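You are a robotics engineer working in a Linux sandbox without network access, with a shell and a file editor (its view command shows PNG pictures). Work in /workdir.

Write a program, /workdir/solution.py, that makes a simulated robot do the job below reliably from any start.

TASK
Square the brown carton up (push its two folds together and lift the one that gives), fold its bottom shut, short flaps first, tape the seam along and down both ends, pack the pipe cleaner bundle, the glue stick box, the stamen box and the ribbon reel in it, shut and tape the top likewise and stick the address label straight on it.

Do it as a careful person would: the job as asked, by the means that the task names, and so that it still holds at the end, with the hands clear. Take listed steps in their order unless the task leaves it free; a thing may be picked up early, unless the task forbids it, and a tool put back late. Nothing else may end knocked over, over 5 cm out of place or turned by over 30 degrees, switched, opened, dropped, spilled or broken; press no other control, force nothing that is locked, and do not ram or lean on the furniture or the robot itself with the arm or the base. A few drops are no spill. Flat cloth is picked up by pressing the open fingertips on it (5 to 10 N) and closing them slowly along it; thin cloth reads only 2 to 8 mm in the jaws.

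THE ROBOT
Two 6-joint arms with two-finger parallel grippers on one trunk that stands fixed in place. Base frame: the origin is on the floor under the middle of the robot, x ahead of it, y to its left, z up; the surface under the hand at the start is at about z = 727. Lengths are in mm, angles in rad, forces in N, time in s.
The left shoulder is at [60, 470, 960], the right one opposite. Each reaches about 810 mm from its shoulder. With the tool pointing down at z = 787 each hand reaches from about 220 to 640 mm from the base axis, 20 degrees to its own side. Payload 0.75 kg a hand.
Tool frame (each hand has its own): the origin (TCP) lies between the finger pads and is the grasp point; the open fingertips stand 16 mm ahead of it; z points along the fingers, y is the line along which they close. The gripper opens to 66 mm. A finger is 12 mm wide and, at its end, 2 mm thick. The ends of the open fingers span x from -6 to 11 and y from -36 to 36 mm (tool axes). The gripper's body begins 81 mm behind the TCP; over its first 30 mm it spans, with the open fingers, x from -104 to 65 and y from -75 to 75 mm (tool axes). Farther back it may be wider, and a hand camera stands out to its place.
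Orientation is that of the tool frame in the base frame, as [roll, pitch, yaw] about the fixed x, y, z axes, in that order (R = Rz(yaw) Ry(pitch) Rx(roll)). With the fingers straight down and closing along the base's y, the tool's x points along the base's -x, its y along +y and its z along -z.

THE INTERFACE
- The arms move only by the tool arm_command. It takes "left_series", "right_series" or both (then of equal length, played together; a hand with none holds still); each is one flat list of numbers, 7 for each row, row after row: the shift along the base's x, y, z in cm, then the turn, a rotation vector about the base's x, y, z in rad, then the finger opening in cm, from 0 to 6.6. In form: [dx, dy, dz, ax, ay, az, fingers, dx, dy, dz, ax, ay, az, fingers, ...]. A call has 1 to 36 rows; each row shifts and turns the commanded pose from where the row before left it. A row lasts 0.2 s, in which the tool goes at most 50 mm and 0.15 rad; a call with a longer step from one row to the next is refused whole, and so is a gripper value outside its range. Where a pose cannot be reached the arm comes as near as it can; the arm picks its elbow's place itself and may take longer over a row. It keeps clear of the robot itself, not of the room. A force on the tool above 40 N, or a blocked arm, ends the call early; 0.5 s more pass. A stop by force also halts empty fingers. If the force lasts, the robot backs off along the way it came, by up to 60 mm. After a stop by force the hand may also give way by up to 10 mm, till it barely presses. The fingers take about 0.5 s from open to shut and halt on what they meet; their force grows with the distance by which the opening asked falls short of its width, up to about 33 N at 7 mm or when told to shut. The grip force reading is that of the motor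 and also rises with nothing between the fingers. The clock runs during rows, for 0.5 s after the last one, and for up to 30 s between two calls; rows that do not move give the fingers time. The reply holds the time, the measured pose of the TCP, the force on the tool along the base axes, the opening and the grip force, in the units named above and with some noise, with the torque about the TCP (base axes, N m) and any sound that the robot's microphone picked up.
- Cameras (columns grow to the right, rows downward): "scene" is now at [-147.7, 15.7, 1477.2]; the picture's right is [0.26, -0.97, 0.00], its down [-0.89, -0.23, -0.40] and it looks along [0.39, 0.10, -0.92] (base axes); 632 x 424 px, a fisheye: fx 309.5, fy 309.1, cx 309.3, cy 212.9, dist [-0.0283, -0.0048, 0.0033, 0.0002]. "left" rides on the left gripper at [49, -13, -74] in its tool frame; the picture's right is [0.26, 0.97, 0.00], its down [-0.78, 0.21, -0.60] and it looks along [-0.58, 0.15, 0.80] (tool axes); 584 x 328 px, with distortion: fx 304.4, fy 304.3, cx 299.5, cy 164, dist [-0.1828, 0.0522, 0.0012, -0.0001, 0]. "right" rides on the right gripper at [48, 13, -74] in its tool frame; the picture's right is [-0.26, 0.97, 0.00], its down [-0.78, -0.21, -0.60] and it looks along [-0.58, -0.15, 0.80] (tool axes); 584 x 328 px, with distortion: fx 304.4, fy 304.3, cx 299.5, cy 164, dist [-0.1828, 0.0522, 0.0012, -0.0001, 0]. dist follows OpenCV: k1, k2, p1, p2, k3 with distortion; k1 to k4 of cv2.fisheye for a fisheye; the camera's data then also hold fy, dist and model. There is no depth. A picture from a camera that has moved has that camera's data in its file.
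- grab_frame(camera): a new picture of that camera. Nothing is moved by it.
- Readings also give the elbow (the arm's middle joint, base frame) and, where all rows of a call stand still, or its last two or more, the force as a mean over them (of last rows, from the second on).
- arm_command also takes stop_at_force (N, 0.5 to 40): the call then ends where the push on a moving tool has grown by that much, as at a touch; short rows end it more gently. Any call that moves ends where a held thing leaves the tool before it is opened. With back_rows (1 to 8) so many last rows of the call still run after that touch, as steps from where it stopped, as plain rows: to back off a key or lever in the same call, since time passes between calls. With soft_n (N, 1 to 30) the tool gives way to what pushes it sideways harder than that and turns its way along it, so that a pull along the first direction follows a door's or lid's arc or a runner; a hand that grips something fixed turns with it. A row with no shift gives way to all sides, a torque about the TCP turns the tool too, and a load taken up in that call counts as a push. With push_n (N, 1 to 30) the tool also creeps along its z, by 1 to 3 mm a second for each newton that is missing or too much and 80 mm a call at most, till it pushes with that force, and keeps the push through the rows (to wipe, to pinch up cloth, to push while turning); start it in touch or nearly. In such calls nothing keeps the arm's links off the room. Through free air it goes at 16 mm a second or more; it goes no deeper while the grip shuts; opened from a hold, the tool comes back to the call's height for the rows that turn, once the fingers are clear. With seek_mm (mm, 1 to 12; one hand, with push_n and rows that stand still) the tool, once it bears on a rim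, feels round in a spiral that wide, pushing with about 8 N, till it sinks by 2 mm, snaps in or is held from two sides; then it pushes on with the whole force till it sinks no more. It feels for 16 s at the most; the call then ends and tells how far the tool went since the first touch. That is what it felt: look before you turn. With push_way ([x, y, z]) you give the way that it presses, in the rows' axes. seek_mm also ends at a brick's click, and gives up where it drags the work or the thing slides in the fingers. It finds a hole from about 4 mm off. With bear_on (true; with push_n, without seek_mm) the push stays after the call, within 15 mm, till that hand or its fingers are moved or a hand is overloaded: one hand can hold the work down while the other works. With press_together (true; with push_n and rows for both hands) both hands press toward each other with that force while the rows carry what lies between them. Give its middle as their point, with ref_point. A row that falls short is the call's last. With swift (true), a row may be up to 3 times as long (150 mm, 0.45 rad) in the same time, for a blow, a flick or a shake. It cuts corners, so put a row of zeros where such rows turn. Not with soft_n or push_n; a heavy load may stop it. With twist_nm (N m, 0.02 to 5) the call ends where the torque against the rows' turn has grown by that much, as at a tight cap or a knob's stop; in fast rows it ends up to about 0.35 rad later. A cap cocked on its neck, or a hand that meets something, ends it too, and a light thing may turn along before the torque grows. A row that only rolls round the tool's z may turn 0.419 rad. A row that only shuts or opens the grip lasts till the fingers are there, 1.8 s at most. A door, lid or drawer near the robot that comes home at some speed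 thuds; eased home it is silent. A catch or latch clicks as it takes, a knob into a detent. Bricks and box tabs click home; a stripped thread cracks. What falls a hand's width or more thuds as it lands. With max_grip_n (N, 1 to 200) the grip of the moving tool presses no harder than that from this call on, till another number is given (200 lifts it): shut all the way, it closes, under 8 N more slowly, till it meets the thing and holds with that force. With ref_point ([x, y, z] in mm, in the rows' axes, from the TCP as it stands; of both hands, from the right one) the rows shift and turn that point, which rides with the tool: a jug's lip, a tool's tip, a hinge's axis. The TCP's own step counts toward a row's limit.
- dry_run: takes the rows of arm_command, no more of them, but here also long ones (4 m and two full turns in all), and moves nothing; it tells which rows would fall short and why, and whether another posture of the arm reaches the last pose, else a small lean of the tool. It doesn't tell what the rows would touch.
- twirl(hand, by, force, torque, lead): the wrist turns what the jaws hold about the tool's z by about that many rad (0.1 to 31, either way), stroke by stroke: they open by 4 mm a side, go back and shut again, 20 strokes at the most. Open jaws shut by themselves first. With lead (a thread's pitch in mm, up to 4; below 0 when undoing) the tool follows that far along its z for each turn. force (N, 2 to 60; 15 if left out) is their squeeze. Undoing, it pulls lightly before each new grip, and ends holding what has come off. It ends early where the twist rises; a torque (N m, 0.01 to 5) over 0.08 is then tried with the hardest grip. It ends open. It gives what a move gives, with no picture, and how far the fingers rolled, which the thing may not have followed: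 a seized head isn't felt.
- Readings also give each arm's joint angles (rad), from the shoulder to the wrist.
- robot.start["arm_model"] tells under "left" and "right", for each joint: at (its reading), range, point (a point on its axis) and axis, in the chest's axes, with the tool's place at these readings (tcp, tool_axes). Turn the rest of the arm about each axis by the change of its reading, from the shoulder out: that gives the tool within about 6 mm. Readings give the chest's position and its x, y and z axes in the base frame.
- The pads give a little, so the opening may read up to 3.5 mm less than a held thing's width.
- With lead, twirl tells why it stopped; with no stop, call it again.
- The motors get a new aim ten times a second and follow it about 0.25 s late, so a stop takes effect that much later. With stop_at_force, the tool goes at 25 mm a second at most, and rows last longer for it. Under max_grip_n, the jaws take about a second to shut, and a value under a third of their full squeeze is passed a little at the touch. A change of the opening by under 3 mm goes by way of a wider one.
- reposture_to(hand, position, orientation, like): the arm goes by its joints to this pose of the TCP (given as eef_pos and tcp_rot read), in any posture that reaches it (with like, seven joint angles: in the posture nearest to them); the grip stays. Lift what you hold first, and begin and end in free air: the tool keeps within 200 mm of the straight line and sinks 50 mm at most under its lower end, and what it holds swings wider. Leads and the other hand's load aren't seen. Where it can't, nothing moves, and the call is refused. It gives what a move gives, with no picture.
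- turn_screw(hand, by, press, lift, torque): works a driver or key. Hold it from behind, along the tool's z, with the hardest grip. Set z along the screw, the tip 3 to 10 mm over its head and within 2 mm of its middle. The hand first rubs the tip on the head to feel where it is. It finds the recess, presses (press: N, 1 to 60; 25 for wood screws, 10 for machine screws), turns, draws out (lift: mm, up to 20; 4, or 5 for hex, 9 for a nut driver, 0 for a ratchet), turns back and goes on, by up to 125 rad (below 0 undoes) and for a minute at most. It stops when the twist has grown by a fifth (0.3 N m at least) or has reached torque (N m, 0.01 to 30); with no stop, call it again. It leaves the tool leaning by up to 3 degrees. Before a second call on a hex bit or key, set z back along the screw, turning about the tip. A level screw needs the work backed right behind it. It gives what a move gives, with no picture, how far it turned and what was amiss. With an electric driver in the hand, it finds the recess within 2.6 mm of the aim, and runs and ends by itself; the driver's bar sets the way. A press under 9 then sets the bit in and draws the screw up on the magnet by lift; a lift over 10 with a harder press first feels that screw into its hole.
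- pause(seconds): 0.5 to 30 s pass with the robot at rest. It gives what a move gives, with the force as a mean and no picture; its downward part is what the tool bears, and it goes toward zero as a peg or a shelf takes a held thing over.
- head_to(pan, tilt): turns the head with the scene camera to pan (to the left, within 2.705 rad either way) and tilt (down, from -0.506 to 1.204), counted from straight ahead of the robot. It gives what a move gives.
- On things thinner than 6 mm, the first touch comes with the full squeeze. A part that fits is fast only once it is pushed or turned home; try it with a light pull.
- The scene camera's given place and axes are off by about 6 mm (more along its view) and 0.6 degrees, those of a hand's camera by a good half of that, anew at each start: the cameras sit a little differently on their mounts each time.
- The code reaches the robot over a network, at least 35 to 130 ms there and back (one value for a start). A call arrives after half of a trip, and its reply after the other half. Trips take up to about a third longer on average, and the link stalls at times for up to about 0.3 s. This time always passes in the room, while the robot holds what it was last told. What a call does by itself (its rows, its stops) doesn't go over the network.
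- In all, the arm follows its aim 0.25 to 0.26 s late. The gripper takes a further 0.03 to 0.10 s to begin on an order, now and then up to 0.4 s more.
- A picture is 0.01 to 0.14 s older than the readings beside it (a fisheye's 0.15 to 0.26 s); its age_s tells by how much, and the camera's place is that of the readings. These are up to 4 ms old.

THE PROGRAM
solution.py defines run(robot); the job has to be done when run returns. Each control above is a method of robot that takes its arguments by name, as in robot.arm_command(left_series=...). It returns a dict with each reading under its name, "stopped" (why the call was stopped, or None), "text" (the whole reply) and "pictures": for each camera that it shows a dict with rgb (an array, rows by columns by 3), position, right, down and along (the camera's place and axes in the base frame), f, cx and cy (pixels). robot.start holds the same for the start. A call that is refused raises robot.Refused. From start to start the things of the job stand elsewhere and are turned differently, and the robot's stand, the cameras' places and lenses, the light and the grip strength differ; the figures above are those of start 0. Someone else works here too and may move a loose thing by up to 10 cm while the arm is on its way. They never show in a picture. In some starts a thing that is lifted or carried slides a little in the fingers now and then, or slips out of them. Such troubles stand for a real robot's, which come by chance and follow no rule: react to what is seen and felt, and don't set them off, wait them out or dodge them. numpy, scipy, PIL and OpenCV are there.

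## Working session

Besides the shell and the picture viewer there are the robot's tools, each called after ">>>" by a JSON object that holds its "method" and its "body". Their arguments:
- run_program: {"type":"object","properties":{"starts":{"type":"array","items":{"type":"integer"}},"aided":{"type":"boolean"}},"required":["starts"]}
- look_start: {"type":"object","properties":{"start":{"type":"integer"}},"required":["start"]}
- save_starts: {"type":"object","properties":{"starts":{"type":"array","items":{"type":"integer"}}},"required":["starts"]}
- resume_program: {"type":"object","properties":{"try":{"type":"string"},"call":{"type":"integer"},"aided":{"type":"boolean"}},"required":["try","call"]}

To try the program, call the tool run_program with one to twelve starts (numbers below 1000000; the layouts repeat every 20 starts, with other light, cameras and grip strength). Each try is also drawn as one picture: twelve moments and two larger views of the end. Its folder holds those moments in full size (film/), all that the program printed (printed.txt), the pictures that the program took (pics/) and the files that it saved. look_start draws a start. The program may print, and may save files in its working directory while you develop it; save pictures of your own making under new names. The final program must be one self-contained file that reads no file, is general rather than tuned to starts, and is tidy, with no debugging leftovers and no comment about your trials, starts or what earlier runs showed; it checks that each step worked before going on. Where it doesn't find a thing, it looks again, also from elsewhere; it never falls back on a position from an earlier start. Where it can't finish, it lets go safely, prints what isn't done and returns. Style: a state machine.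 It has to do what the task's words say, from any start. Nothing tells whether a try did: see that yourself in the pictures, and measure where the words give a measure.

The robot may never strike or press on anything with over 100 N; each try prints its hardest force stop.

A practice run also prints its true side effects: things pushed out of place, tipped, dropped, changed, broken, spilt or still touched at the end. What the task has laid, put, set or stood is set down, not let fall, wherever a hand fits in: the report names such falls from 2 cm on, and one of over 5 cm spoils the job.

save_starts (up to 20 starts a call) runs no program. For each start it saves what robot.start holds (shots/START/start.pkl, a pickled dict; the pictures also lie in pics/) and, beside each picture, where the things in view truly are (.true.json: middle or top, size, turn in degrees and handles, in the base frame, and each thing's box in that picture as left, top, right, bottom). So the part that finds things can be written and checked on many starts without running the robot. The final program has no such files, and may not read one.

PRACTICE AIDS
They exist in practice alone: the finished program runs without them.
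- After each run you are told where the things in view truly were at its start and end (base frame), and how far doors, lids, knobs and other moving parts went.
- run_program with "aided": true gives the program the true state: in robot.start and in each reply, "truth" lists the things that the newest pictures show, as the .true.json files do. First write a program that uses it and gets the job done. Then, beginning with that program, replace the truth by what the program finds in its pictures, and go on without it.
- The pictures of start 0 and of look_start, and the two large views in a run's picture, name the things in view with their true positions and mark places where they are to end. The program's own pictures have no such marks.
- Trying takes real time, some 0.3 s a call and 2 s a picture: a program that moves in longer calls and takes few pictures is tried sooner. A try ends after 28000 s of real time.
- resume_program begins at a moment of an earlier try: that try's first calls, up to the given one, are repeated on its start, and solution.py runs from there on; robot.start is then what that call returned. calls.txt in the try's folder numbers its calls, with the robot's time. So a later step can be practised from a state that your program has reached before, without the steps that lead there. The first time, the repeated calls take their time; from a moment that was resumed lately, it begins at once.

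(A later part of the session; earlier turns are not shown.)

>>> {"method": "run_program", "body": {"starts": [22,24,25,27,30,31,32,33,36,37,38,39], "aided": true}}

```text
start 22: the program ran to its end; ended at 482 s after 179 calls; force stops 3, the hardest at 43 N; side effects: none; picture: runs/061_start22/film.png
truly, at the start (base frame, mm): brown carton middle [412.0, -217.0, 729.0], turned -116.0 degrees; pipe cleaner bundle middle [299.0, -30.0, 737.0], turned -2.0 degrees; brown carton inside top [372.0, -197.0, 805.0], turned -116.0 degrees; glue stick box middle [226.0, 39.0, 734.0], turned 4.0 degrees; stamen box middle [236.0, -129.0, 741.0], turned 90.0 degrees; ribbon reel middle [265.0, 121.0, 737.0], turned -143.0 degrees; address label middle [478.0, 71.0, 800.0], turned -79.0 degrees; brown carton back top flap middle [426.0, -391.0, 738.0], turned to 0.0 degrees (shut 90.0, open 0.0); brown carton front top flap middle [492.0, -256.0, 729.0], turned to 0.0 degrees (shut 90.0, open 0.0); brown carton back wall middle [346.0, -352.0, 738.0], turned to 178.0 degrees (shut 90.0, open 0.0); brown carton left top flap middle [501.0, -227.0, 735.0], turned to 0.0 degrees (shut 90.0, open 0.0); brown carton left wall middle [425.0, -190.0, 735.0], turned to 2.0 degrees (shut 90.0, open 0.0); brown carton back bottom flap middle [266.0, -312.0, 738.0], turned to 0.0 degrees (shut 90.0, open 0.0); brown carton front bottom flap middle [332.0, -178.0, 729.0], turned to 0.0 degrees (shut 90.0, open 0.0); brown carton left bottom flap middle [349.0, -153.0, 735.0], turned to 0.0 degrees (shut 90.0, open 0.0); carton leaflet middle [718.0, -178.0, 858.0], turned -87.0 degrees
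truly, at the end (base frame, mm): brown carton middle [363.0, -84.0, 729.0], turned -102.0 degrees; pipe cleaner bundle middle [540.0, 190.0, 737.0], turned 0.0 degrees; brown carton inside top [320.0, -74.0, 805.0], turned -102.0 degrees; glue stick box middle [222.0, 50.0, 734.0], turned 15.0 degrees; stamen box middle [331.0, 79.0, 739.0], turned -9.0 degrees; ribbon reel middle [265.0, 121.0, 737.0], turned -143.0 degrees; address label middle [475.0, 62.0, 800.0], turned -77.0 degrees; blue tape gun middle [382.0, -602.0, 754.0], turned 9.0 degrees; label feeder middle [516.0, 77.0, 762.0], turned -79.0 degrees; brown carton left bottom flap middle [287.0, -36.0, 735.0], turned to -0.1 degrees (shut 90.0, open 0.0); brown carton left wall middle [370.0, -54.0, 735.0], turned to 2.0 degrees (shut 90.0, open 0.0); brown carton front bottom flap middle [276.0, -65.0, 729.0], turned to 0.5 degrees (shut 90.0, open 0.0); brown carton left top flap middle [453.0, -72.0, 735.0], turned to 0.0 degrees (shut 90.0, open 0.0); brown carton front top flap middle [450.0, -103.0, 729.0], turned to 0.3 degrees (shut 90.0, open 0.0); brown carton back top flap middle [418.0, -249.0, 738.0], turned to 0.0 degrees (shut 90.0, open 0.0); brown carton back wall middle [331.0, -230.0, 738.0], turned to 178.0 degrees (shut 90.0, open 0.0)
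truly, parts that move: brown carton back top flap turns from 90 (shut) to 0 (open) degrees: 0 at the start, 0 to 0 on the way, 0 at the end; brown carton front top flap turns from 90 (shut) to 0 (open) degrees: 0 at the start, 0 to 0.3 on the way, 0.3 at the end; brown carton back wall turns from 90 (shut) to 0 (open) degrees: 178 at the start, 178 to 178 on the way, 178 at the end; brown carton left top flap turns from 90 (shut) to 0 (open) degrees: 0 at the start, 0 to 0 on the way, 0 at the end; brown carton left wall turns from 90 (shut) to 0 (open) degrees: 2 at the start, 2 to 2 on the way, 2 at the end; brown carton back bottom flap turns from 90 (shut) to 0 (open) degrees: 0 at the start, 0 to 0 on the way, 0 at the end; brown carton front bottom flap turns from 90 (shut) to 0 (open) degrees: 0 at the start, 0 to 0.5 on the way, 0.5 at the end; brown carton left bottom flap turns from 90 (shut) to 0 (open) degrees: 0 at the start, -0.1 to 0 on the way, -0.1 at the end

start 24: the program ran to its end; ended at 1244 s after 553 calls; force stops 0; side effects: none; picture: runs/061_start24/film.png
truly, at the start (base frame, mm): brown carton middle [430.0, -104.0, 729.0], turned -73.0 degrees; pipe cleaner bundle middle [432.0, 141.0, 737.0], turned 11.0 degrees; brown carton inside top [387.0, -117.0, 805.0], turned -73.0 degrees; glue stick box middle [475.0, 232.0, 734.0], turned 160.0 degrees; stamen box middle [318.0, 282.0, 739.0], turned 150.0 degrees; ribbon reel middle [311.0, 202.0, 737.0], turned 91.0 degrees; address label middle [590.0, 221.0, 800.0], turned -87.0 degrees; brown carton left wall middle [421.0, -75.0, 735.0], turned to 2.0 degrees (shut 90.0, open 0.0); brown carton left bottom flap middle [339.0, -100.0, 735.0], turned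 to 0.0 degrees (shut 90.0, open 0.0); brown carton front bottom flap middle [345.0, -130.0, 729.0], turned to 0.0 degrees (shut 90.0, open 0.0); brown carton left top flap middle [502.0, -50.0, 735.0], turned to 0.0 degrees (shut 90.0, open 0.0); brown carton front top flap middle [514.0, -77.0, 729.0], turned to 0.0 degrees (shut 90.0, open 0.0); brown carton back wall middle [474.0, -247.0, 738.0], turned to 178.0 degrees (shut 90.0, open 0.0); brown carton back bottom flap middle [389.0, -273.0, 738.0], turned to 0.0 degrees (shut 90.0, open 0.0); brown carton back top flap middle [559.0, -221.0, 738.0], turned to 0.0 degrees (shut 90.0, open 0.0); label feeder middle [628.0, 223.0, 762.0], turned -87.0 degrees
truly, at the end (base frame, mm): brown carton middle [412.0, -104.0, 779.0], turned -46.0 degrees; address label middle [378.0, -127.0, 832.0], turned -136.0 degrees; hamper tray middle [416.0, 490.0, 740.0], turned -90.0 degrees; blue tape gun middle [432.0, -464.0, 754.0], turned 11.0 degrees; brown carton back top flap middle [329.0, -185.0, 830.0], turned to 89.9 degrees (shut 90.0, open 0.0); brown carton back wall middle [302.0, -211.0, 779.0], turned to 90.3 degrees (shut 90.0, open 0.0)
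truly, parts that move: brown carton left wall turns from 90 (shut) to 0 (open) degrees: 2 at the start, 2 to 135 on the way, 89.7 at the end; brown carton left bottom flap turns from 90 (shut) to 0 (open) degrees: 0 at the start, 0 to 129.8 on the way, 89.7 at the end; brown carton front bottom flap turns from 90 (shut) to 0 (open) degrees: 0 at the start, 0 to 90.3 on the way, 89.9 at the end; brown carton left top flap turns from 90 (shut) to 0 (open) degrees: 0 at the start, 0 to 129.6 on the way, 89.8 at the end; brown carton front top flap turns from 90 (shut) to 0 (open) degrees: 0 at the start, -96.9 to 90.1 on the way, 90.1 at the end; brown carton back wall turns from 90 (shut) to 0 (open) degrees: 178 at the start, 45 to 178 on the way, 90.3 at the end; brown carton back bottom flap turns from 90 (shut) to 0 (open) degrees: 0 at the start, -0.9 to 90.3 on the way, 89.9 at the end; brown carton back top flap turns from 90 (shut) to 0 (open) degrees: 0 at the start, -96.8 to 90.3 on the way, 89.9 at the end

start 25: the program ran to its end; ended at 1094 s after 495 calls; force stops 0; side effects: none; picture: runs/061_start25/film.png
truly, at the start (base frame, mm): brown carton middle [477.0, -234.0, 729.0], turned -96.0 degrees; pipe cleaner bundle middle [311.0, -17.0, 737.0], turned 3.0 degrees; brown carton inside top [432.0, -229.0, 805.0], turned -96.0 degrees; glue stick box middle [344.0, 49.0, 734.0], turned 3.0 degrees; stamen box middle [272.0, 124.0, 739.0], turned 80.0 degrees; ribbon reel middle [424.0, 126.0, 737.0], turned 148.0 degrees; address label middle [553.0, 54.0, 800.0], turned -88.0 degrees; brown carton back bottom flap middle [372.0, -373.0, 738.0], turned to 0.0 degrees (shut 90.0, open 0.0); brown carton back wall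 middle [461.0, -383.0, 738.0], turned to 178.0 degrees (shut 90.0, open 0.0); brown carton back top flap middle [549.0, -393.0, 738.0], turned to 0.0 degrees (shut 90.0, open 0.0); brown carton front bottom flap middle [388.0, -224.0, 729.0], turned to 0.0 degrees (shut 90.0, open 0.0); brown carton left bottom flap middle [396.0, -195.0, 735.0], turned to 0.0 degrees (shut 90.0, open 0.0); brown carton left wall middle [480.0, -204.0, 735.0], turned to 2.0 degrees (shut 90.0, open 0.0); brown carton front top flap middle [565.0, -244.0, 729.0], turned to 0.0 degrees (shut 90.0, open 0.0); label feeder middle [591.0, 55.0, 762.0], turned -88.0 degrees; brown carton left top flap middle [564.0, -213.0, 735.0], turned to 0.0 degrees (shut 90.0, open 0.0)
truly, at the end (base frame, mm): brown carton middle [417.0, -146.0, 779.0], turned -46.0 degrees; address label middle [384.0, -165.0, 832.0], turned -135.0 degrees; blue tape gun middle [383.0, -610.0, 754.0], turned 7.0 degrees; brown carton back top flap middle [335.0, -227.0, 830.0], turned to 89.9 degrees (shut 90.0, open 0.0); brown carton back wall middle [308.0, -254.0, 779.0], turned to 90.5 degrees (shut 90.0, open 0.0); hamper tray middle [366.0, 340.0, 740.0], turned -90.0 degrees; brown carton right top flap middle [410.0, -249.0, 826.0], turned to 89.9 degrees (shut 90.0, open 0.0); brown carton right wall middle [437.0, -277.0, 779.0], turned to 89.5 degrees (shut 90.0, open 0.0); brown carton left top flap middle [315.0, -151.0, 826.0], turned to 89.9 degrees (shut 90.0, open 0.0)
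truly, parts that move: brown carton back bottom flap turns from 90 (shut) to 0 (open) degrees: 0 at the start, -1.1 to 90.3 on the way, 89.9 at the end; brown carton back wall turns from 90 (shut) to 0 (open) degrees: 178 at the start, 45 to 178 on the way, 90.5 at the end; brown carton back top flap turns from 90 (shut) to 0 (open) degrees: 0 at the start, -96.2 to 90.3 on the way, 89.9 at the end; brown carton front bottom flap turns from 90 (shut) to 0 (open) degrees: 0 at the start, -0.4 to 90.3 on the way, 89.9 at the end; brown carton left bottom flap turns from 90 (shut) to 0 (open) degrees: 0 at the start, 0 to 129.6 on the way, 89.7 at the end; brown carton left wall turns from 90 (shut) to 0 (open) degrees: 2 at the start, 2 to 135 on the way, 89.5 at the end; brown carton front top flap turns from 90 (shut) to 0 (open) degrees: 0 at the start, -93.7 to 90.2 on the way, 90.2 at the end; brown carton left top flap turns from 90 (shut) to 0 (open) degrees: 0 at the start, 0 to 129.3 on the way, 89.9 at the end

start 27: the program ran to its end; ended at 1141 s after 499 calls; force stops 0; side effects: none; picture: runs/061_start27/film.png
truly, at the start (base frame, mm): brown carton middle [388.0, -304.0, 729.0], turned -78.0 degrees; pipe cleaner bundle middle [313.0, -68.0, 737.0], turned -3.0 degrees; brown carton inside top [345.0, -313.0, 805.0], turned -78.0 degrees; glue stick box middle [304.0, -11.0, 734.0], turned -1.0 degrees; stamen box middle [291.0, 66.0, 739.0], turned -165.0 degrees; ribbon reel middle [386.0, 75.0, 737.0], turned 41.0 degrees; address label middle [513.0, -22.0, 800.0], turned -87.0 degrees; brown carton front bottom flap middle [301.0, -322.0, 729.0], turned to 0.0 degrees (shut 90.0, open 0.0); brown carton left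 bottom flap middle [299.0, -292.0, 735.0], turned to 0.0 degrees (shut 90.0, open 0.0); brown carton back bottom flap middle [331.0, -469.0, 738.0], turned to 0.0 degrees (shut 90.0, open 0.0); brown carton left wall middle [382.0, -275.0, 735.0], turned to 2.0 degrees (shut 90.0, open 0.0); brown carton back wall middle [418.0, -451.0, 738.0], turned to 178.0 degrees (shut 90.0, open 0.0); label feeder middle [551.0, -20.0, 762.0], turned -87.0 degrees; brown carton left top flap middle [466.0, -258.0, 735.0], turned to 0.0 degrees (shut 90.0, open 0.0); brown carton front top flap middle [475.0, -286.0, 729.0], turned to 0.0 degrees (shut 90.0, open 0.0); brown carton back top flap middle [505.0, -433.0, 738.0], turned to 0.0 degrees (shut 90.0, open 0.0)
truly, at the end (base frame, mm): brown carton middle [417.0, -144.0, 779.0], turned -44.0 degrees; address label middle [383.0, -165.0, 832.0], turned -134.0 degrees; brown carton back top flap middle [337.0, -228.0, 830.0], turned to 89.9 degrees (shut 90.0, open 0.0); brown carton back wall middle [310.0, -255.0, 779.0], turned to 90.5 degrees (shut 90.0, open 0.0); brown carton right top flap middle [413.0, -248.0, 826.0], turned to 89.9 degrees (shut 90.0, open 0.0); blue tape gun middle [456.0, -656.0, 754.0], turned 11.0 degrees; hamper tray middle [366.0, 290.0, 740.0], turned -90.0 degrees; brown carton right wall middle [440.0, -275.0, 779.0], turned to 89.5 degrees (shut 90.0, open 0.0); brown carton left top flap middle [315.0, -151.0, 826.0], turned to 89.9 degrees (shut 90.0, open 0.0); brown carton front top flap middle [390.0, -172.0, 830.0], turned to 90.2 degrees (shut 90.0, open 0.0)
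truly, parts that move: brown carton front bottom flap turns from 90 (shut) to 0 (open) degrees: 0 at the start, -0.8 to 90.3 on the way, 90 at the end; brown carton left bottom flap turns from 90 (shut) to 0 (open) degrees: 0 at the start, 0 to 129.9 on the way, 89.7 at the end; brown carton back bottom flap turns from 90 (shut) to 0 (open) degrees: 0 at the start, -1.3 to 90.3 on the way, 89.9 at the end; brown carton left wall turns from 90 (shut) to 0 (open) degrees: 2 at the start, 2 to 135 on the way, 89.5 at the end; brown carton back wall turns from 90 (shut) to 0 (open) degrees: 178 at the start, 45 to 178 on the way, 90.5 at the end; brown carton left top flap turns from 90 (shut) to 0 (open) degrees: 0 at the start, 0 to 129.7 on the way, 89.9 at the end; brown carton front top flap turns from 90 (shut) to 0 (open) degrees: 0 at the start, -96.2 to 90.2 on the way, 90.2 at the end; brown carton back top flap turns from 90 (shut) to 0 (open) degrees: 0 at the start, -94.9 to 90.3 on the way, 89.9 at the end

start 30: the program ran to its end; ended at 1087 s after 496 calls; force stops 0; side effects: none; picture: runs/061_start30/film.png
truly, at the start (base frame, mm): brown carton middle [474.0, -203.0, 729.0], turned -97.0 degrees; pipe cleaner bundle middle [334.0, -23.0, 737.0], turned 5.0 degrees; brown carton inside top [430.0, -197.0, 805.0], turned -97.0 degrees; glue stick box middle [326.0, 56.0, 734.0], turned -25.0 degrees; stamen box middle [293.0, 146.0, 739.0], turned -111.0 degrees; ribbon reel middle [385.0, 138.0, 737.0], turned -90.0 degrees; address label middle [456.0, 47.0, 800.0], turned -91.0 degrees; brown carton back bottom flap middle [366.0, -340.0, 738.0], turned to 0.0 degrees (shut 90.0, open 0.0); brown carton front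 bottom flap middle [386.0, -191.0, 729.0], turned to 0.0 degrees (shut 90.0, open 0.0); brown carton left bottom flap middle [393.0, -162.0, 735.0], turned to 0.0 degrees (shut 90.0, open 0.0); brown carton back wall middle [454.0, -351.0, 738.0], turned to 178.0 degrees (shut 90.0, open 0.0); label feeder middle [494.0, 46.0, 762.0], turned -91.0 degrees; brown carton left wall middle [478.0, -173.0, 735.0], turned to 2.0 degrees (shut 90.0, open 0.0); brown carton back top flap middle [542.0, -363.0, 738.0], turned to 0.0 degrees (shut 90.0, open 0.0); brown carton left top flap middle [562.0, -184.0, 735.0], turned to 0.0 degrees (shut 90.0, open 0.0); brown carton front top flap middle [562.0, -214.0, 729.0], turned to 0.0 degrees (shut 90.0, open 0.0)
truly, at the end (base frame, mm): brown carton middle [411.0, -146.0, 779.0], turned -46.0 degrees; address label middle [375.0, -168.0, 832.0], turned -136.0 degrees; blue tape gun middle [442.0, -603.0, 754.0], turned 7.0 degrees; brown carton back top flap middle [328.0, -226.0, 830.0], turned to 89.9 degrees (shut 90.0, open 0.0); hamper tray middle [366.0, 340.0, 740.0], turned -90.0 degrees; brown carton back wall middle [300.0, -252.0, 779.0], turned to 90.2 degrees (shut 90.0, open 0.0); brown carton right wall middle [429.0, -277.0, 779.0], turned to 89.8 degrees (shut 90.0, open 0.0)
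truly, parts that move: brown carton back bottom flap turns from 90 (shut) to 0 (open) degrees: 0 at the start, -1.5 to 90.3 on the way, 89.9 at the end; brown carton front bottom flap turns from 90 (shut) to 0 (open) degrees: 0 at the start, -1.5 to 90.3 on the way, 89.9 at the end; brown carton left bottom flap turns from 90 (shut) to 0 (open) degrees: 0 at the start, 0 to 129.9 on the way, 89.7 at the end; brown carton back wall turns from 90 (shut) to 0 (open) degrees: 178 at the start, 45 to 178 on the way, 90.2 at the end; brown carton left wall turns from 90 (shut) to 0 (open) degrees: 2 at the start, 2 to 135 on the way, 89.8 at the end; brown carton back top flap turns from 90 (shut) to 0 (open) degrees: 0 at the start, -100.9 to 90.3 on the way, 89.9 at the end; brown carton left top flap turns from 90 (shut) to 0 (open) degrees: 0 at the start, 0 to 129.9 on the way, 89.8 at the end; brown carton front top flap turns from 90 (shut) to 0 (open) degrees: 0 at the start, -98.1 to 90.1 on the way, 90.1 at the end

start 31: the program ran to its end; ended at 1258 s after 552 calls; force stops 0; side effects: none; picture: runs/061_start31/film.png
truly, at the start (base frame, mm): pipe cleaner bundle middle [367.0, 139.0, 737.0], turned 1.0 degrees; brown carton inside top [380.0, -106.0, 805.0], turned -68.0 degrees; glue stick box middle [387.0, 199.0, 734.0], turned -2.0 degrees; stamen box middle [298.0, 289.0, 739.0], turned -7.0 degrees; ribbon reel middle [407.0, 283.0, 737.0], turned 26.0 degrees; address label middle [481.0, 233.0, 800.0], turned -93.0 degrees; label feeder middle [519.0, 231.0, 762.0], turned -93.0 degrees; brown carton left bottom flap middle [331.0, -93.0, 735.0], turned to 0.0 degrees (shut 90.0, open 0.0); brown carton left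 wall middle [410.0, -61.0, 735.0], turned to 2.0 degrees (shut 90.0, open 0.0); brown carton front bottom flap middle [339.0, -122.0, 729.0], turned to 0.0 degrees (shut 90.0, open 0.0); brown carton left top flap middle [488.0, -29.0, 735.0], turned to 0.0 degrees (shut 90.0, open 0.0); brown carton front top flap middle [503.0, -56.0, 729.0], turned to 0.0 degrees (shut 90.0, open 0.0); brown carton back bottom flap middle [395.0, -261.0, 738.0], turned to 0.0 degrees (shut 90.0, open 0.0); brown carton back wall middle [477.0, -228.0, 738.0], turned to 178.0 degrees (shut 90.0, open 0.0); brown carton back top flap middle [559.0, -195.0, 738.0], turned to 0.0 degrees (shut 90.0, open 0.0); hamper tray middle [416.0, 490.0, 740.0], turned -90.0 degrees
truly, at the end (base frame, mm): brown carton middle [416.0, -94.0, 779.0], turned -45.0 degrees; address label middle [383.0, -115.0, 832.0], turned -134.0 degrees; hamper tray middle [416.0, 490.0, 740.0], turned -90.0 degrees; blue tape gun middle [469.0, -448.0, 754.0], turned 9.0 degrees; brown carton back top flap middle [334.0, -176.0, 830.0], turned to 90.0 degrees (shut 90.0, open 0.0); brown carton back wall middle [307.0, -203.0, 779.0], turned to 90.1 degrees (shut 90.0, open 0.0)
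truly, parts that move: brown carton left bottom flap turns from 90 (shut) to 0 (open) degrees: 0 at the start, 0 to 129.6 on the way, 89.7 at the end; brown carton left wall turns from 90 (shut) to 0 (open) degrees: 2 at the start, 2 to 135 on the way, 89.9 at the end; brown carton front bottom flap turns from 90 (shut) to 0 (open) degrees: 0 at the start, 0 to 90.3 on the way, 89.9 at the end; brown carton left top flap turns from 90 (shut) to 0 (open) degrees: 0 at the start, 0 to 129.2 on the way, 90 at the end; brown carton front top flap turns from 90 (shut) to 0 (open) degrees: 0 at the start, -93.4 to 90.3 on the way, 90.3 at the end; brown carton back bottom flap turns from 90 (shut) to 0 (open) degrees: 0 at the start, -2.1 to 90.3 on the way, 89.9 at the end; brown carton back wall turns from 90 (shut) to 0 (open) degrees: 178 at the start, 45 to 178 on the way, 90.1 at the end; brown carton back top flap turns from 90 (shut) to 0 (open) degrees: 0 at the start, -99.2 to 90.3 on the way, 90 at the end

start 32: the program ran to its end; ended at 1141 s after 537 calls; force stops 0; side effects: none; picture: runs/061_start32/film.png
truly, at the start (base frame, mm): brown carton middle [373.0, -198.0, 729.0], turned -91.0 degrees; pipe cleaner bundle middle [393.0, -8.0, 739.0], turned -36.0 degrees; brown carton inside top [329.0, -198.0, 805.0], turned -91.0 degrees; glue stick box middle [321.0, 139.0, 734.0], turned -9.0 degrees; stamen box middle [427.0, 111.0, 739.0], turned -167.0 degrees; ribbon reel middle [577.0, 37.0, 737.0], turned 5.0 degrees; address label middle [518.0, 145.0, 800.0], turned -93.0 degrees; brown carton back top flap middle [461.0, -349.0, 738.0], turned to 0.0 degrees (shut 90.0, open 0.0); brown carton back wall middle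 [372.0, -348.0, 738.0], turned to 178.0 degrees (shut 90.0, open 0.0); brown carton front top flap middle [462.0, -199.0, 729.0], turned to 0.0 degrees (shut 90.0, open 0.0); brown carton left top flap middle [459.0, -169.0, 735.0], turned to 0.0 degrees (shut 90.0, open 0.0); brown carton left wall middle [374.0, -168.0, 735.0], turned to 2.0 degrees (shut 90.0, open 0.0); brown carton back bottom flap middle [283.0, -347.0, 738.0], turned to 0.0 degrees (shut 90.0, open 0.0); brown carton front bottom flap middle [285.0, -197.0, 729.0], turned to 0.0 degrees (shut 90.0, open 0.0); brown carton left bottom flap middle [289.0, -167.0, 735.0], turned to 0.0 degrees (shut 90.0, open 0.0); label feeder middle [556.0, 143.0, 762.0], turned -93.0 degrees
truly, at the end (base frame, mm): brown carton middle [409.0, -145.0, 779.0], turned -46.0 degrees; address label middle [377.0, -169.0, 832.0], turned -135.0 degrees; brown carton back top flap middle [327.0, -226.0, 830.0], turned to 89.9 degrees (shut 90.0, open 0.0); brown carton back wall middle [299.0, -252.0, 779.0], turned to 90.2 degrees (shut 90.0, open 0.0); hamper tray middle [416.0, 390.0, 740.0], turned -90.0 degrees; brown carton right wall middle [429.0, -275.0, 779.0], turned to 89.8 degrees (shut 90.0, open 0.0); blue tape gun middle [526.0, -555.0, 754.0], turned 12.0 degrees
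truly, parts that move: brown carton back top flap turns from 90 (shut) to 0 (open) degrees: 0 at the start, -95.7 to 90.3 on the way, 89.9 at the end; brown carton back wall turns from 90 (shut) to 0 (open) degrees: 178 at the start, 45 to 178 on the way, 90.2 at the end; brown carton front top flap turns from 90 (shut) to 0 (open) degrees: 0 at the start, -98.7 to 90.2 on the way, 90.2 at the end; brown carton left top flap turns from 90 (shut) to 0 (open) degrees: 0 at the start, 0 to 129.5 on the way, 89.9 at the end; brown carton left wall turns from 90 (shut) to 0 (open) degrees: 2 at the start, 2 to 135 on the way, 89.8 at the end; brown carton back bottom flap turns from 90 (shut) to 0 (open) degrees: 0 at the start, -1.2 to 90.3 on the way, 89.9 at the end; brown carton front bottom flap turns from 90 (shut) to 0 (open) degrees: 0 at the start, -0.1 to 90.3 on the way, 89.9 at the end; brown carton left bottom flap turns from 90 (shut) to 0 (open) degrees: 0 at the start, 0 to 129.9 on the way, 89.7 at the end

start 33: the program ran to its end; ended at 369 s after 123 calls; force stops 0; side effects: none; picture: runs/061_start33/film.png
truly, at the start (base frame, mm): brown carton middle [505.0, -205.0, 729.0], turned -95.0 degrees; pipe cleaner bundle middle [369.0, -24.0, 737.0], turned 1.0 degrees; brown carton inside top [460.0, -201.0, 805.0], turned -95.0 degrees; glue stick box middle [402.0, 52.0, 734.0], turned -3.0 degrees; stamen box middle [321.0, 143.0, 739.0], turned -81.0 degrees; ribbon reel middle [500.0, 61.0, 737.0], turned -168.0 degrees; address label middle [610.0, 63.0, 800.0], turned -116.0 degrees; brown carton left bottom flap middle [423.0, -168.0, 735.0], turned to 0.0 degrees (shut 90.0, open 0.0); brown carton front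 bottom flap middle [416.0, -197.0, 729.0], turned to 0.0 degrees (shut 90.0, open 0.0); brown carton back bottom flap middle [404.0, -347.0, 738.0], turned to 0.0 degrees (shut 90.0, open 0.0); brown carton left wall middle [507.0, -175.0, 735.0], turned to 2.0 degrees (shut 90.0, open 0.0); brown carton back wall middle [492.0, -354.0, 738.0], turned to 178.0 degrees (shut 90.0, open 0.0); brown carton left top flap middle [592.0, -182.0, 735.0], turned to 0.0 degrees (shut 90.0, open 0.0); brown carton front top flap middle [593.0, -212.0, 729.0], turned to 0.0 degrees (shut 90.0, open 0.0); hamper tray middle [416.0, 340.0, 740.0], turned -90.0 degrees; brown carton back top flap middle [581.0, -362.0, 738.0], turned to 0.0 degrees (shut 90.0, open 0.0)
truly, at the end (base frame, mm): brown carton middle [464.0, -62.0, 729.0], turned -109.0 degrees; pipe cleaner bundle middle [293.0, -5.0, 739.0], turned 90.0 degrees; brown carton inside top [422.0, -47.0, 805.0], turned -109.0 degrees; glue stick box middle [416.0, 83.0, 734.0], turned -17.0 degrees; stamen box middle [321.0, 143.0, 739.0], turned -81.0 degrees; ribbon reel middle [501.0, 63.0, 737.0], turned -170.0 degrees; address label middle [610.0, 63.0, 800.0], turned -116.0 degrees; blue tape gun middle [470.0, -608.0, 754.0], turned 8.0 degrees; hamper tray middle [416.0, 340.0, 740.0], turned -90.0 degrees
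truly, parts that move: brown carton left bottom flap turns from 90 (shut) to 0 (open) degrees: 0 at the start, 0 to 0 on the way, -0 at the end; brown carton front bottom flap turns from 90 (shut) to 0 (open) degrees: 0 at the start, 0 to 0.3 on the way, 0.3 at the end; brown carton back bottom flap turns from 90 (shut) to 0 (open) degrees: 0 at the start, 0 to 0.1 on the way, 0.1 at the end; brown carton left wall turns from 90 (shut) to 0 (open) degrees: 2 at the start, 2 to 2 on the way, 2 at the end; brown carton back wall turns from 90 (shut) to 0 (open) degrees: 178 at the start, 178 to 178 on the way, 178 at the end; brown carton left top flap turns from 90 (shut) to 0 (open) degrees: 0 at the start, 0 to 0 on the way, 0 at the end; brown carton front top flap turns from 90 (shut) to 0 (open) degrees: 0 at the start, 0 to 0.2 on the way, 0.2 at the end; brown carton back top flap turns from 90 (shut) to 0 (open) degrees: 0 at the start, 0 to 0.1 on the way, 0.1 at the end

start 36: the program ran to its end; ended at 1144 s after 506 calls; force stops 0; side effects: none; picture: runs/061_start36/film.png
truly, at the start (base frame, mm): brown carton middle [433.0, -105.0, 729.0], turned -90.0 degrees; pipe cleaner bundle middle [383.0, 82.0, 737.0], turned 0.0 degrees; brown carton inside top [388.0, -105.0, 805.0], turned -90.0 degrees; glue stick box middle [363.0, 155.0, 734.0], turned -2.0 degrees; stamen box middle [376.0, 247.0, 739.0], turned -163.0 degrees; ribbon reel middle [488.0, 140.0, 737.0], turned 92.0 degrees; address label middle [556.0, 145.0, 800.0], turned -90.0 degrees; brown carton left bottom flap middle [348.0, -75.0, 735.0], turned to 0.0 degrees (shut 90.0, open 0.0); brown carton front bottom flap middle [344.0, -105.0, 729.0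], turned to 0.0 degrees (shut 90.0, open 0.0); brown carton left wall middle [433.0, -75.0, 735.0], turned to 2.0 degrees (shut 90.0, open 0.0); brown carton back bottom flap middle [344.0, -255.0, 738.0], turned to 0.0 degrees (shut 90.0, open 0.0); label feeder middle [594.0, 145.0, 762.0], turned -90.0 degrees; brown carton left top flap middle [518.0, -75.0, 735.0], turned to 0.0 degrees (shut 90.0, open 0.0); brown carton back wall middle [433.0, -255.0, 738.0], turned to 178.0 degrees (shut 90.0, open 0.0); brown carton front top flap middle [522.0, -105.0, 729.0], turned to 0.0 degrees (shut 90.0, open 0.0); brown carton back top flap middle [522.0, -255.0, 738.0], turned to 0.0 degrees (shut 90.0, open 0.0)
truly, at the end (base frame, mm): brown carton middle [408.0, -103.0, 779.0], turned -45.0 degrees; address label middle [377.0, -125.0, 832.0], turned -135.0 degrees; hamper tray middle [416.0, 440.0, 740.0], turned -90.0 degrees; blue tape gun middle [470.0, -505.0, 754.0], turned 9.0 degrees; brown carton back top flap middle [326.0, -184.0, 830.0], turned to 90.0 degrees (shut 90.0, open 0.0); brown carton back wall middle [299.0, -211.0, 779.0], turned to 90.3 degrees (shut 90.0, open 0.0); brown carton right top flap middle [402.0, -206.0, 826.0], turned to 90.0 degrees (shut 90.0, open 0.0)
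truly, parts that move: brown carton left bottom flap turns from 90 (shut) to 0 (open) degrees: 0 at the start, 0 to 129.8 on the way, 89.7 at the end; brown carton front bottom flap turns from 90 (shut) to 0 (open) degrees: 0 at the start, 0 to 90.3 on the way, 89.9 at the end; brown carton left wall turns from 90 (shut) to 0 (open) degrees: 2 at the start, 2 to 135 on the way, 89.7 at the end; brown carton back bottom flap turns from 90 (shut) to 0 (open) degrees: 0 at the start, -1.5 to 90.3 on the way, 89.9 at the end; brown carton left top flap turns from 90 (shut) to 0 (open) degrees: 0 at the start, 0 to 129.2 on the way, 90 at the end; brown carton back wall turns from 90 (shut) to 0 (open) degrees: 178 at the start, 45 to 178 on the way, 90.3 at the end; brown carton front top flap turns from 90 (shut) to 0 (open) degrees: 0 at the start, -96.5 to 90.3 on the way, 90.3 at the end; brown carton back top flap turns from 90 (shut) to 0 (open) degrees: 0 at the start, -98.4 to 90.3 on the way, 90 at the end

start 37: the program ran to its end; ended at 1079 s after 492 calls; force stops 0; side effects: none; picture: runs/061_start37/film.png
truly, at the start (base frame, mm): brown carton middle [433.0, -255.0, 729.0], turned -90.0 degrees; pipe cleaner bundle middle [428.0, -82.0, 737.0], turned -10.0 degrees; brown carton inside top [388.0, -255.0, 805.0], turned -90.0 degrees; glue stick box middle [363.0, 5.0, 734.0], turned -2.0 degrees; stamen box middle [349.0, 73.0, 739.0], turned -169.0 degrees; ribbon reel middle [466.0, 69.0, 737.0], turned -58.0 degrees; address label middle [556.0, -5.0, 800.0], turned -90.0 degrees; label feeder middle [594.0, -5.0, 762.0], turned -90.0 degrees; brown carton back bottom flap middle [344.0, -405.0, 738.0], turned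 to 0.0 degrees (shut 90.0, open 0.0); brown carton back wall middle [433.0, -405.0, 738.0], turned to 178.0 degrees (shut 90.0, open 0.0); brown carton left bottom flap middle [348.0, -225.0, 735.0], turned to 0.0 degrees (shut 90.0, open 0.0); brown carton left wall middle [433.0, -225.0, 735.0], turned to 2.0 degrees (shut 90.0, open 0.0); brown carton front bottom flap middle [344.0, -255.0, 729.0], turned to 0.0 degrees (shut 90.0, open 0.0); brown carton back top flap middle [522.0, -405.0, 738.0], turned to 0.0 degrees (shut 90.0, open 0.0); hamper tray middle [416.0, 290.0, 740.0], turned -90.0 degrees; brown carton left top flap middle [518.0, -225.0, 735.0], turned to 0.0 degrees (shut 90.0, open 0.0)
truly, at the end (base frame, mm): brown carton middle [417.0, -146.0, 779.0], turned -45.0 degrees; address label middle [383.0, -168.0, 832.0], turned -135.0 degrees; brown carton back top flap middle [336.0, -228.0, 830.0], turned to 90.0 degrees (shut 90.0, open 0.0); brown carton back wall middle [308.0, -255.0, 779.0], turned to 90.5 degrees (shut 90.0, open 0.0); blue tape gun middle [466.0, -661.0, 754.0], turned 9.0 degrees; hamper tray middle [416.0, 290.0, 740.0], turned -90.0 degrees; brown carton left top flap middle [315.0, -151.0, 826.0], turned to 90.0 degrees (shut 90.0, open 0.0); brown carton front top flap middle [390.0, -173.0, 830.0], turned to 90.3 degrees (shut 90.0, open 0.0)
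truly, parts that move: brown carton back bottom flap turns from 90 (shut) to 0 (open) degrees: 0 at the start, -2.2 to 90.3 on the way, 89.9 at the end; brown carton back wall turns from 90 (shut) to 0 (open) degrees: 178 at the start, 45 to 178 on the way, 90.5 at the end; brown carton left bottom flap turns from 90 (shut) to 0 (open) degrees: 0 at the start, 0 to 130.2 on the way, 89.7 at the end; brown carton left wall turns from 90 (shut) to 0 (open) degrees: 2 at the start, 2 to 135 on the way, 89.5 at the end; brown carton front bottom flap turns from 90 (shut) to 0 (open) degrees: 0 at the start, 0 to 90.3 on the way, 89.9 at the end; brown carton back top flap turns from 90 (shut) to 0 (open) degrees: 0 at the start, -96.3 to 90.3 on the way, 90 at the end; brown carton left top flap turns from 90 (shut) to 0 (open) degrees: 0 at the start, 0 to 130.2 on the way, 90 at the end; brown carton front top flap turns from 90 (shut) to 0 (open) degrees: 0 at the start, -97.2 to 90.3 on the way, 90.3 at the end

start 38: the program ran to its end; ended at 1194 s after 547 calls; force stops 0; side effects: none; picture: runs/061_start38/film.png
truly, at the start (base frame, mm): brown carton middle [388.0, -274.0, 729.0], turned -102.0 degrees; pipe cleaner bundle middle [363.0, -79.0, 739.0], turned 21.0 degrees; brown carton inside top [344.0, -265.0, 805.0], turned -102.0 degrees; glue stick box middle [383.0, 15.0, 734.0], turned 10.0 degrees; stamen box middle [243.0, -32.0, 739.0], turned -81.0 degrees; ribbon reel middle [396.0, 88.0, 737.0], turned -88.0 degrees; address label middle [501.0, -27.0, 800.0], turned -101.0 degrees; brown carton left wall middle [394.0, -244.0, 735.0], turned to 2.0 degrees (shut 90.0, open 0.0); brown carton left top flap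 middle [477.0, -262.0, 735.0], turned to 0.0 degrees (shut 90.0, open 0.0); brown carton front top flap middle [475.0, -292.0, 729.0], turned to 0.0 degrees (shut 90.0, open 0.0); brown carton back wall middle [357.0, -420.0, 738.0], turned to 178.0 degrees (shut 90.0, open 0.0); brown carton left bottom flap middle [311.0, -227.0, 735.0], turned to 0.0 degrees (shut 90.0, open 0.0); brown carton front bottom flap middle [301.0, -255.0, 729.0], turned to 0.0 degrees (shut 90.0, open 0.0); brown carton back top flap middle [444.0, -439.0, 738.0], turned to 0.0 degrees (shut 90.0, open 0.0); brown carton back bottom flap middle [270.0, -402.0, 738.0], turned to 0.0 degrees (shut 90.0, open 0.0); label feeder middle [539.0, -34.0, 762.0], turned -101.0 degrees
truly, at the end (base frame, mm): brown carton middle [414.0, -145.0, 779.0], turned -44.0 degrees; address label middle [378.0, -168.0, 832.0], turned -135.0 degrees; brown carton back top flap middle [334.0, -228.0, 830.0], turned to 89.9 degrees (shut 90.0, open 0.0); brown carton back wall middle [307.0, -255.0, 779.0], turned to 90.3 degrees (shut 90.0, open 0.0); blue tape gun middle [436.0, -655.0, 754.0], turned 6.0 degrees; brown carton right top flap middle [410.0, -248.0, 826.0], turned to 89.7 degrees (shut 90.0, open 0.0); hamper tray middle [366.0, 290.0, 740.0], turned -90.0 degrees; brown carton right wall middle [437.0, -275.0, 779.0], turned to 89.7 degrees (shut 90.0, open 0.0); brown carton left top flap middle [312.0, -152.0, 826.0], turned to 89.7 degrees (shut 90.0, open 0.0); brown carton front top flap middle [387.0, -172.0, 830.0], turned to 90.0 degrees (shut 90.0, open 0.0)
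truly, parts that move: brown carton left wall turns from 90 (shut) to 0 (open) degrees: 2 at the start, 2 to 135 on the way, 89.7 at the end; brown carton left top flap turns from 90 (shut) to 0 (open) degrees: 0 at the start, 0 to 129.9 on the way, 89.7 at the end; brown carton front top flap turns from 90 (shut) to 0 (open) degrees: 0 at the start, -97.3 to 90 on the way, 90 at the end; brown carton back wall turns from 90 (shut) to 0 (open) degrees: 178 at the start, 45 to 178 on the way, 90.3 at the end; brown carton left bottom flap turns from 90 (shut) to 0 (open) degrees: 0 at the start, 0 to 130 on the way, 89.7 at the end; brown carton front bottom flap turns from 90 (shut) to 0 (open) degrees: 0 at the start, -0.1 to 90.3 on the way, 89.9 at the end; brown carton back top flap turns from 90 (shut) to 0 (open) degrees: 0 at the start, -97.7 to 90.3 on the way, 89.9 at the end; brown carton back bottom flap turns from 90 (shut) to 0 (open) degrees: 0 at the start, -2.3 to 90.3 on the way, 89.9 at the end

start 39: the program ran to its end; ended at 1116 s after 505 calls; force stops 0; side effects: none; picture: runs/061_start39/film.png
truly, at the start (base frame, mm): brown carton middle [377.0, -130.0, 729.0], turned -86.0 degrees; pipe cleaner bundle middle [417.0, 28.0, 739.0], turned -179.0 degrees; brown carton inside top [332.0, -133.0, 805.0], turned -86.0 degrees; glue stick box middle [286.0, 120.0, 734.0], turned 20.0 degrees; stamen box middle [396.0, 109.0, 739.0], turned 124.0 degrees; ribbon reel middle [460.0, 222.0, 737.0], turned -100.0 degrees; address label middle [557.0, 117.0, 800.0], turned -82.0 degrees; brown carton left bottom flap middle [290.0, -105.0, 735.0], turned to 0.0 degrees (shut 90.0, open 0.0); brown carton front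 bottom flap middle [288.0, -135.0, 729.0], turned to 0.0 degrees (shut 90.0, open 0.0); brown carton left wall middle [375.0, -100.0, 735.0], turned to 2.0 degrees (shut 90.0, open 0.0); brown carton back bottom flap middle [298.0, -285.0, 738.0], turned to 0.0 degrees (shut 90.0, open 0.0); brown carton back wall middle [386.0, -279.0, 738.0], turned to 178.0 degrees (shut 90.0, open 0.0); brown carton left top flap middle [460.0, -94.0, 735.0], turned to 0.0 degrees (shut 90.0, open 0.0); brown carton front top flap middle [466.0, -124.0, 729.0], turned to 0.0 degrees (shut 90.0, open 0.0); brown carton back top flap middle [475.0, -274.0, 738.0], turned to 0.0 degrees (shut 90.0, open 0.0); label feeder middle [594.0, 123.0, 762.0], turned -82.0 degrees
truly, at the end (base frame, mm): brown carton middle [415.0, -109.0, 779.0], turned -46.0 degrees; address label middle [379.0, -132.0, 832.0], turned -136.0 degrees; hamper tray middle [366.0, 440.0, 740.0], turned -90.0 degrees; blue tape gun middle [436.0, -522.0, 754.0], turned 7.0 degrees; brown carton back top flap middle [332.0, -189.0, 830.0], turned to 90.0 degrees (shut 90.0, open 0.0); brown carton back wall middle [305.0, -216.0, 779.0], turned to 90.4 degrees (shut 90.0, open 0.0)
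truly, parts that move: brown carton left bottom flap turns from 90 (shut) to 0 (open) degrees: 0 at the start, 0 to 129.7 on the way, 89.7 at the end; brown carton front bottom flap turns from 90 (shut) to 0 (open) degrees: 0 at the start, -0.3 to 90.3 on the way, 89.9 at the end; brown carton left wall turns from 90 (shut) to 0 (open) degrees: 2 at the start, 2 to 135 on the way, 89.6 at the end; brown carton back bottom flap turns from 90 (shut) to 0 (open) degrees: 0 at the start, -3 to 90.3 on the way, 89.9 at the end; brown carton back wall turns from 90 (shut) to 0 (open) degrees: 178 at the start, 45 to 178 on the way, 90.4 at the end; brown carton left top flap turns from 90 (shut) to 0 (open) degrees: 0 at the start, 0 to 129.5 on the way, 90 at the end; brown carton front top flap turns from 90 (shut) to 0 (open) degrees: 0 at the start, -97.1 to 90.3 on the way, 90.3 at the end; brown carton back top flap turns from 90 (shut) to 0 (open) degrees: 0 at the start, -100.9 to 90.3 on the way, 90 at the end
```

```bash
cd /workdir/dev; ./fl 061 150 12; ./pr 061_start33 170 | head -32
```

```text
-- 061_start22
#100 258s square: stopped in row 3 (left hand): the force on the tool passed its limit at 41 N (the readings are from after the stop); the commanded p
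#114 291s square: stopped in row 3 (left hand): the force on the tool passed its limit at 40 N (the readings are from after the stop); the commanded p
#128 324s square: stopped in row 3 (left hand): the force on the tool passed its limit at 43 N (the readings are from after the stop); the commanded p
#160 412s square: a finger slipped past its fold
#167 423s check_square: the carton does not look as it should
#174 452s check_square: the carton does not look as it should
-- 061_start24
#553 1244s The job is done.
-- 061_start25
#495 1094s The job is done.
-- 061_start27
#499 1140s The job is done.
-- 061_start30
#496 1087s The job is done.
-- 061_start31
#552 1258s The job is done.
-- 061_start32
#323 699s pack: cannot get any item within the right hand's reach
#331 707s pack: cannot get any item within the right hand's reach
#342 722s pack: cannot get any item within the right hand's reach
#537 1141s The job is done.
-- 061_start33
#82 192s square: a finger slipped past its fold
#89 202s check_square: the carton does not look as it should
#96 236s check_square: the carton does not look as it should
#103 267s check_square: the carton does not look as it should
#110 302s check_square: the carton does not look as it should
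#117 331s check_square: the carton does not look as it should
#123 369s Not done: square the carton up; shut and tape its bottom; pack the items; shut and tape its top; stick the label on straight
-- 061_start36
#499 1130s check_label: an arm fell short of a pose
#506 1143s The job is done.
-- 061_start37
#492 1079s The job is done.
-- 061_start38
#547 1194s The job is done.
-- 061_start39
#505 1116s The job is done.
#31 63s   spot tape gun True 1 [-0.2 -1.   0.3] 0.94
#31 63s == survey -> make_room rw=2
#33 70s   flat [ 501.  -284.    -4.4] err [ 2.7 -4.4  0.6]
#35 78s   spot pipe cleaner bundle True 1 [ 2.8 -2.5  0.3] 0.81
#38 84s   pick pipe cleaner bundle right [369.2 -25.9 753. ] 36.3
#43 92s   put [295.  -5. 753.]
#44 93s == make_room -> make_room lw=2
#46 98s   spot glue stick box True 1 [11.2 -3.5 -0.1] 0.82
#46 98s   flat [ 501.  -284.    -4.4] err [ 2.7 -4.4  0.6]
#53 115s   drag [ 501.  -284.    -4.4] 1 [-40.  60.] plan [ 477.4 -224.3    2.6] got [ 454.7 -214.    -4. ]
#53 115s == make_room -> make_room lw=2
#55 120s   spot glue stick box True 1 [10.9 -3.5 -0.2] 0.82
#55 120s   flat [ 456.4 -218.3   -3.6] err [ 1.8 -4.3  0.4]
#55 120s == make_room -> square 
#71 164s == square -> check_square lw=2
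#74 169s   tube [ 454.4 -212.3   -1.4] 1 0.41
#74 169s == check_square -> square lw=2
#82 192s == square -> None lw=2
#82 192s square: a finger slipped past its fold
#89 202s   tube [ 454.4 -212.3   -1.4] 1 0.41
#89 202s == check_square -> None lw=2
#89 202s check_square: the carton does not look as it should
#96 236s   tube [ 454.4 -212.3   -1.4] 1 0.41
#96 236s == check_square -> None lw=2
#96 236s check_square: the carton does not look as it should
#103 267s   tube [ 454.4 -212.3   -1.4] 1 0.41
#103 267s == check_square -> None lw=2
#103 267s check_square: the carton does not look as it should
#110 302s   tube [ 454.4 -212.3   -1.4] 1 0.41
#110 302s == check_square -> None lw=2
#110 302s check_square: the carton does not look as it should
#117 331s   tube [ 454.4 -212.3   -1.4] 1 0.41
```

```bash
cd /workdir/dev; python3 tr.py 061_start33 57 82 | cut -c1-150; ./pr 061_start22 150 | head -42 | grep -v spot
```

```text
 57  127 L[467.5 -27.9 762.5] F[-4 3 1] w0 R[443.4 -412.1 765.6] F[-4 0 2] w0 C[ 459 -139  729] y-4 t0 lw=2
 58  129 L[466.2 -27.4 730.7] F[-6 3 2] w0 R[445. -410.7 735.3] F[-4 0 2] w0 C[ 459 -139  729] y-4 t0 lw=2
 59  130 L[469.4 -34.5 728.9] F[-5 5 2] w0 R[446.5 -402.4 734.9] F[-1 -1 1] w0 C[ 459 -140  729] y-4 t0 lw=2
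 60  131 L[468.4 -25. 727.2] F[6 -6 -4] w0 R[446.4 -411.3 735.4] F[-2 0 0] w0 C[ 459 -140  729] y-4 t0 lw=2
 61  133 L[469. -34.8 731.2] F[-5 5 3] w0 R[445. -401.7 735.4] F[-1 0 0] w0 C[ 459 -140  729] y-4 t0 lw=2
 62  134 L[468.2 -37. 731. ] F[-4 20 4] w0 R[444.5 -398.7 735.5] F[-2 -16  1] w0 C[ 458 -142  729] y-4 t0 lw=2
 63  136 L[468. -36.8 730.3] F[-4 18 2] w0 R[445.2 -398.2 752.2] F[4 -14 -4] w0 C[ 458 -142  733] y-4 t3 lw=2
 64  139 L[432.2 -70.8 736.2] F[-1 1 0] w0 R[439.7 -354.2 810.7] F[1 0 -2] w0 C[ 447 -144  729] y1 t0 lw=2
 65  142 L[447.4 -58.9 734.3] F[-3 1 3] w0 R[446.7 -319.2 865.4] F[2 0 -3] w0 C[ 451 -140  729] y-1 t0 lw=2
 66  144 L[453.1 -53.7 734. ] F[0 -2 2] w0 R[447.9 -292.1 876.9] F[0 0 -4] w0 C[ 454 -136  729] y-2 t0 lw=2
 67  151 L[451.2 -116.5 889.2] F[-2 3 0] w0 R[452.5 -241.2 884.5] F[-4 -2 0] w0 C[ 454 -135  729] y-2 t0 lw=2
 68  155 L[450.1 -117.4 889. ] F[-2 2 0] w0 R[452.7 -240.2 885. ] F[-3 -2 0] w0 C[ 454 -135  729] y-2 t0 lw=2
 69  159 L[466.8 -51. 797. ] F[1 0 3] w0 R[454.8 -278.7 870.2] F[4 1 -3] w0 C[ 454 -135  729] y-2 t0 lw=2
 70  161 L[469.2 -37. 734.7] F[-5 5 2] w0 R[456.8 -257.6 876.1] F[-4 -1 0] w0 C[ 454 -135  729] y-2 t0 lw=2
 71  164 L[471.5  5.7 771.3] F[4 -5 -4] w0 R[453. -305.1 875.8] F[5 2 -2] w0 C[ 453 -132  729] y-2 t0 lw=2
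 72  165 L[471.1  4.9 858.8] F[0 -1 -3] w0 R[452.4 -305.2 875.7] F[4 1 -1] w0 C[ 453 -132  729] y-2 t0 lw=2
 73  169 L[353.9 96.7 989.5] F[4 -3 0] w66 R[353.9 -383.1 988.6] F[4 0 0] w66 C[ 453 -132  729] y-2 t0 lw=2
 75  183 L[458.1 -17.1 761.9] F[-4 4 1] w0 R[452.8 -407.3 763.4] F[-4 0 2] w0 C[ 453 -132  729] y-2 t0 lw=2
 76  184 L[459.3 -18.1 759.8] F[-4 4 2] w0 R[453.7 -407.7 762.8] F[0 0 2] w0 C[ 453 -132  729] y-2 t0 lw=2
 77  186 L[460.3 -20.6 731. ] F[-3 4 3] w0 R[453.4 -405.8 735.9] F[0 0 2] w0 C[ 453 -132  729] y-2 t0 lw=2
 78  187 L[459.6 -27.5 730.2] F[-5 4 2] w0 R[452.9 -395.4 734.5] F[2 -1 1] w0 C[ 453 -133  729] y-2 t0 lw=2
 79  188 L[459.8 -18.3 728.2] F[6 -5 -3] w0 R[449.1 -405.1 732.5] F[-3 1 1] w0 C[ 453 -133  729] y-2 t0 lw=2
 80  189 L[458. -28.4 730.9] F[-5 6 2] w0 R[449.8 -394.6 732.9] F[0 0 2] w0 C[ 453 -133  729] y-2 t0 lw=2
 81  191 L[419.3 -66.3 737.8] F[-4 6 3] w0 R[440.7 -360.5 734. ] F[2 0 -1] w0 C[ 453 -103  729] y-2 t0 lw=2
 82  192 L[461.9 -18.9 735. ] F[6 -6 -1] w0 R[448.2 -408.8 731.7] F[-1 1 1] w0 C[471 -71 729] y-17 t1 lw=2
#31 64s == survey -> make_room 
#36 78s   flat [ 376.7 -286.5  -26.1] err [-2.9 -2.3 -0.1]
#42 100s   pick pipe cleaner bundle left [295.1 -26.2 752.6] 38.4
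#48 109s   put [535.  193.6 752.6]
#49 110s == make_room -> make_room lw=2
#54 122s   flat [ 376.2 -286.5  -26.1] err [-3.4 -2.3 -0.1]
#61 150s   pick stamen box right [ 239.9 -130.1  759.1] 46.4
#66 158s   put [325.   64.5 757.1]
#67 160s == make_room -> make_room lw=2
#72 174s   flat [ 376.5 -286.3  -26. ] err [-3.  -2.1  0. ]
#79 195s   drag [ 376.5 -286.3  -26. ] 1 [-40. 120.] plan [ 365.4 -176.5  -13. ] got [ 333.1 -150.   -25. ]
#79 195s == make_room -> make_room lw=2
#84 210s   flat [ 331.9 -153.   -25.2] err [-1.1 -3.  -0.2]
#91 230s   drag [ 331.9 -153.   -25.2] -1 [ 60. -40.] plan [ 365.2 -183.7  -13.2] got [ 371.5 -183.7  -14. ]
#91 230s == make_room -> make_room lw=2
#96 244s   flat [ 370.1 -185.7  -13.8] err [-1.4 -2.1  0.2]
#96 244s == make_room -> square lw=2
#100 258s   TEXT [] stopped in row 3 (left hand): the force on the tool passed its limit at 41 N (the readings are from after the stop); the commanded
#100 258s == square -> None lw=2
#100 258s square: stopped in row 3 (left hand): the force on the tool passed its limit at 41 N (the readings are from after the stop); the commanded p
#110 277s   flat [ 370.1 -185.7  -13.8] err [-1.4 -2.1  0.2]
#110 277s == make_room -> square lw=2
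#114 291s   TEXT [] stopped in row 3 (left hand): the force on the tool passed its limit at 40 N (the readings are from after the stop); the commanded
#114 291s == square -> None lw=2
#114 291s square: stopped in row 3 (left hand): the force on the tool passed its limit at 40 N (the readings are from after the stop); the commanded p
```

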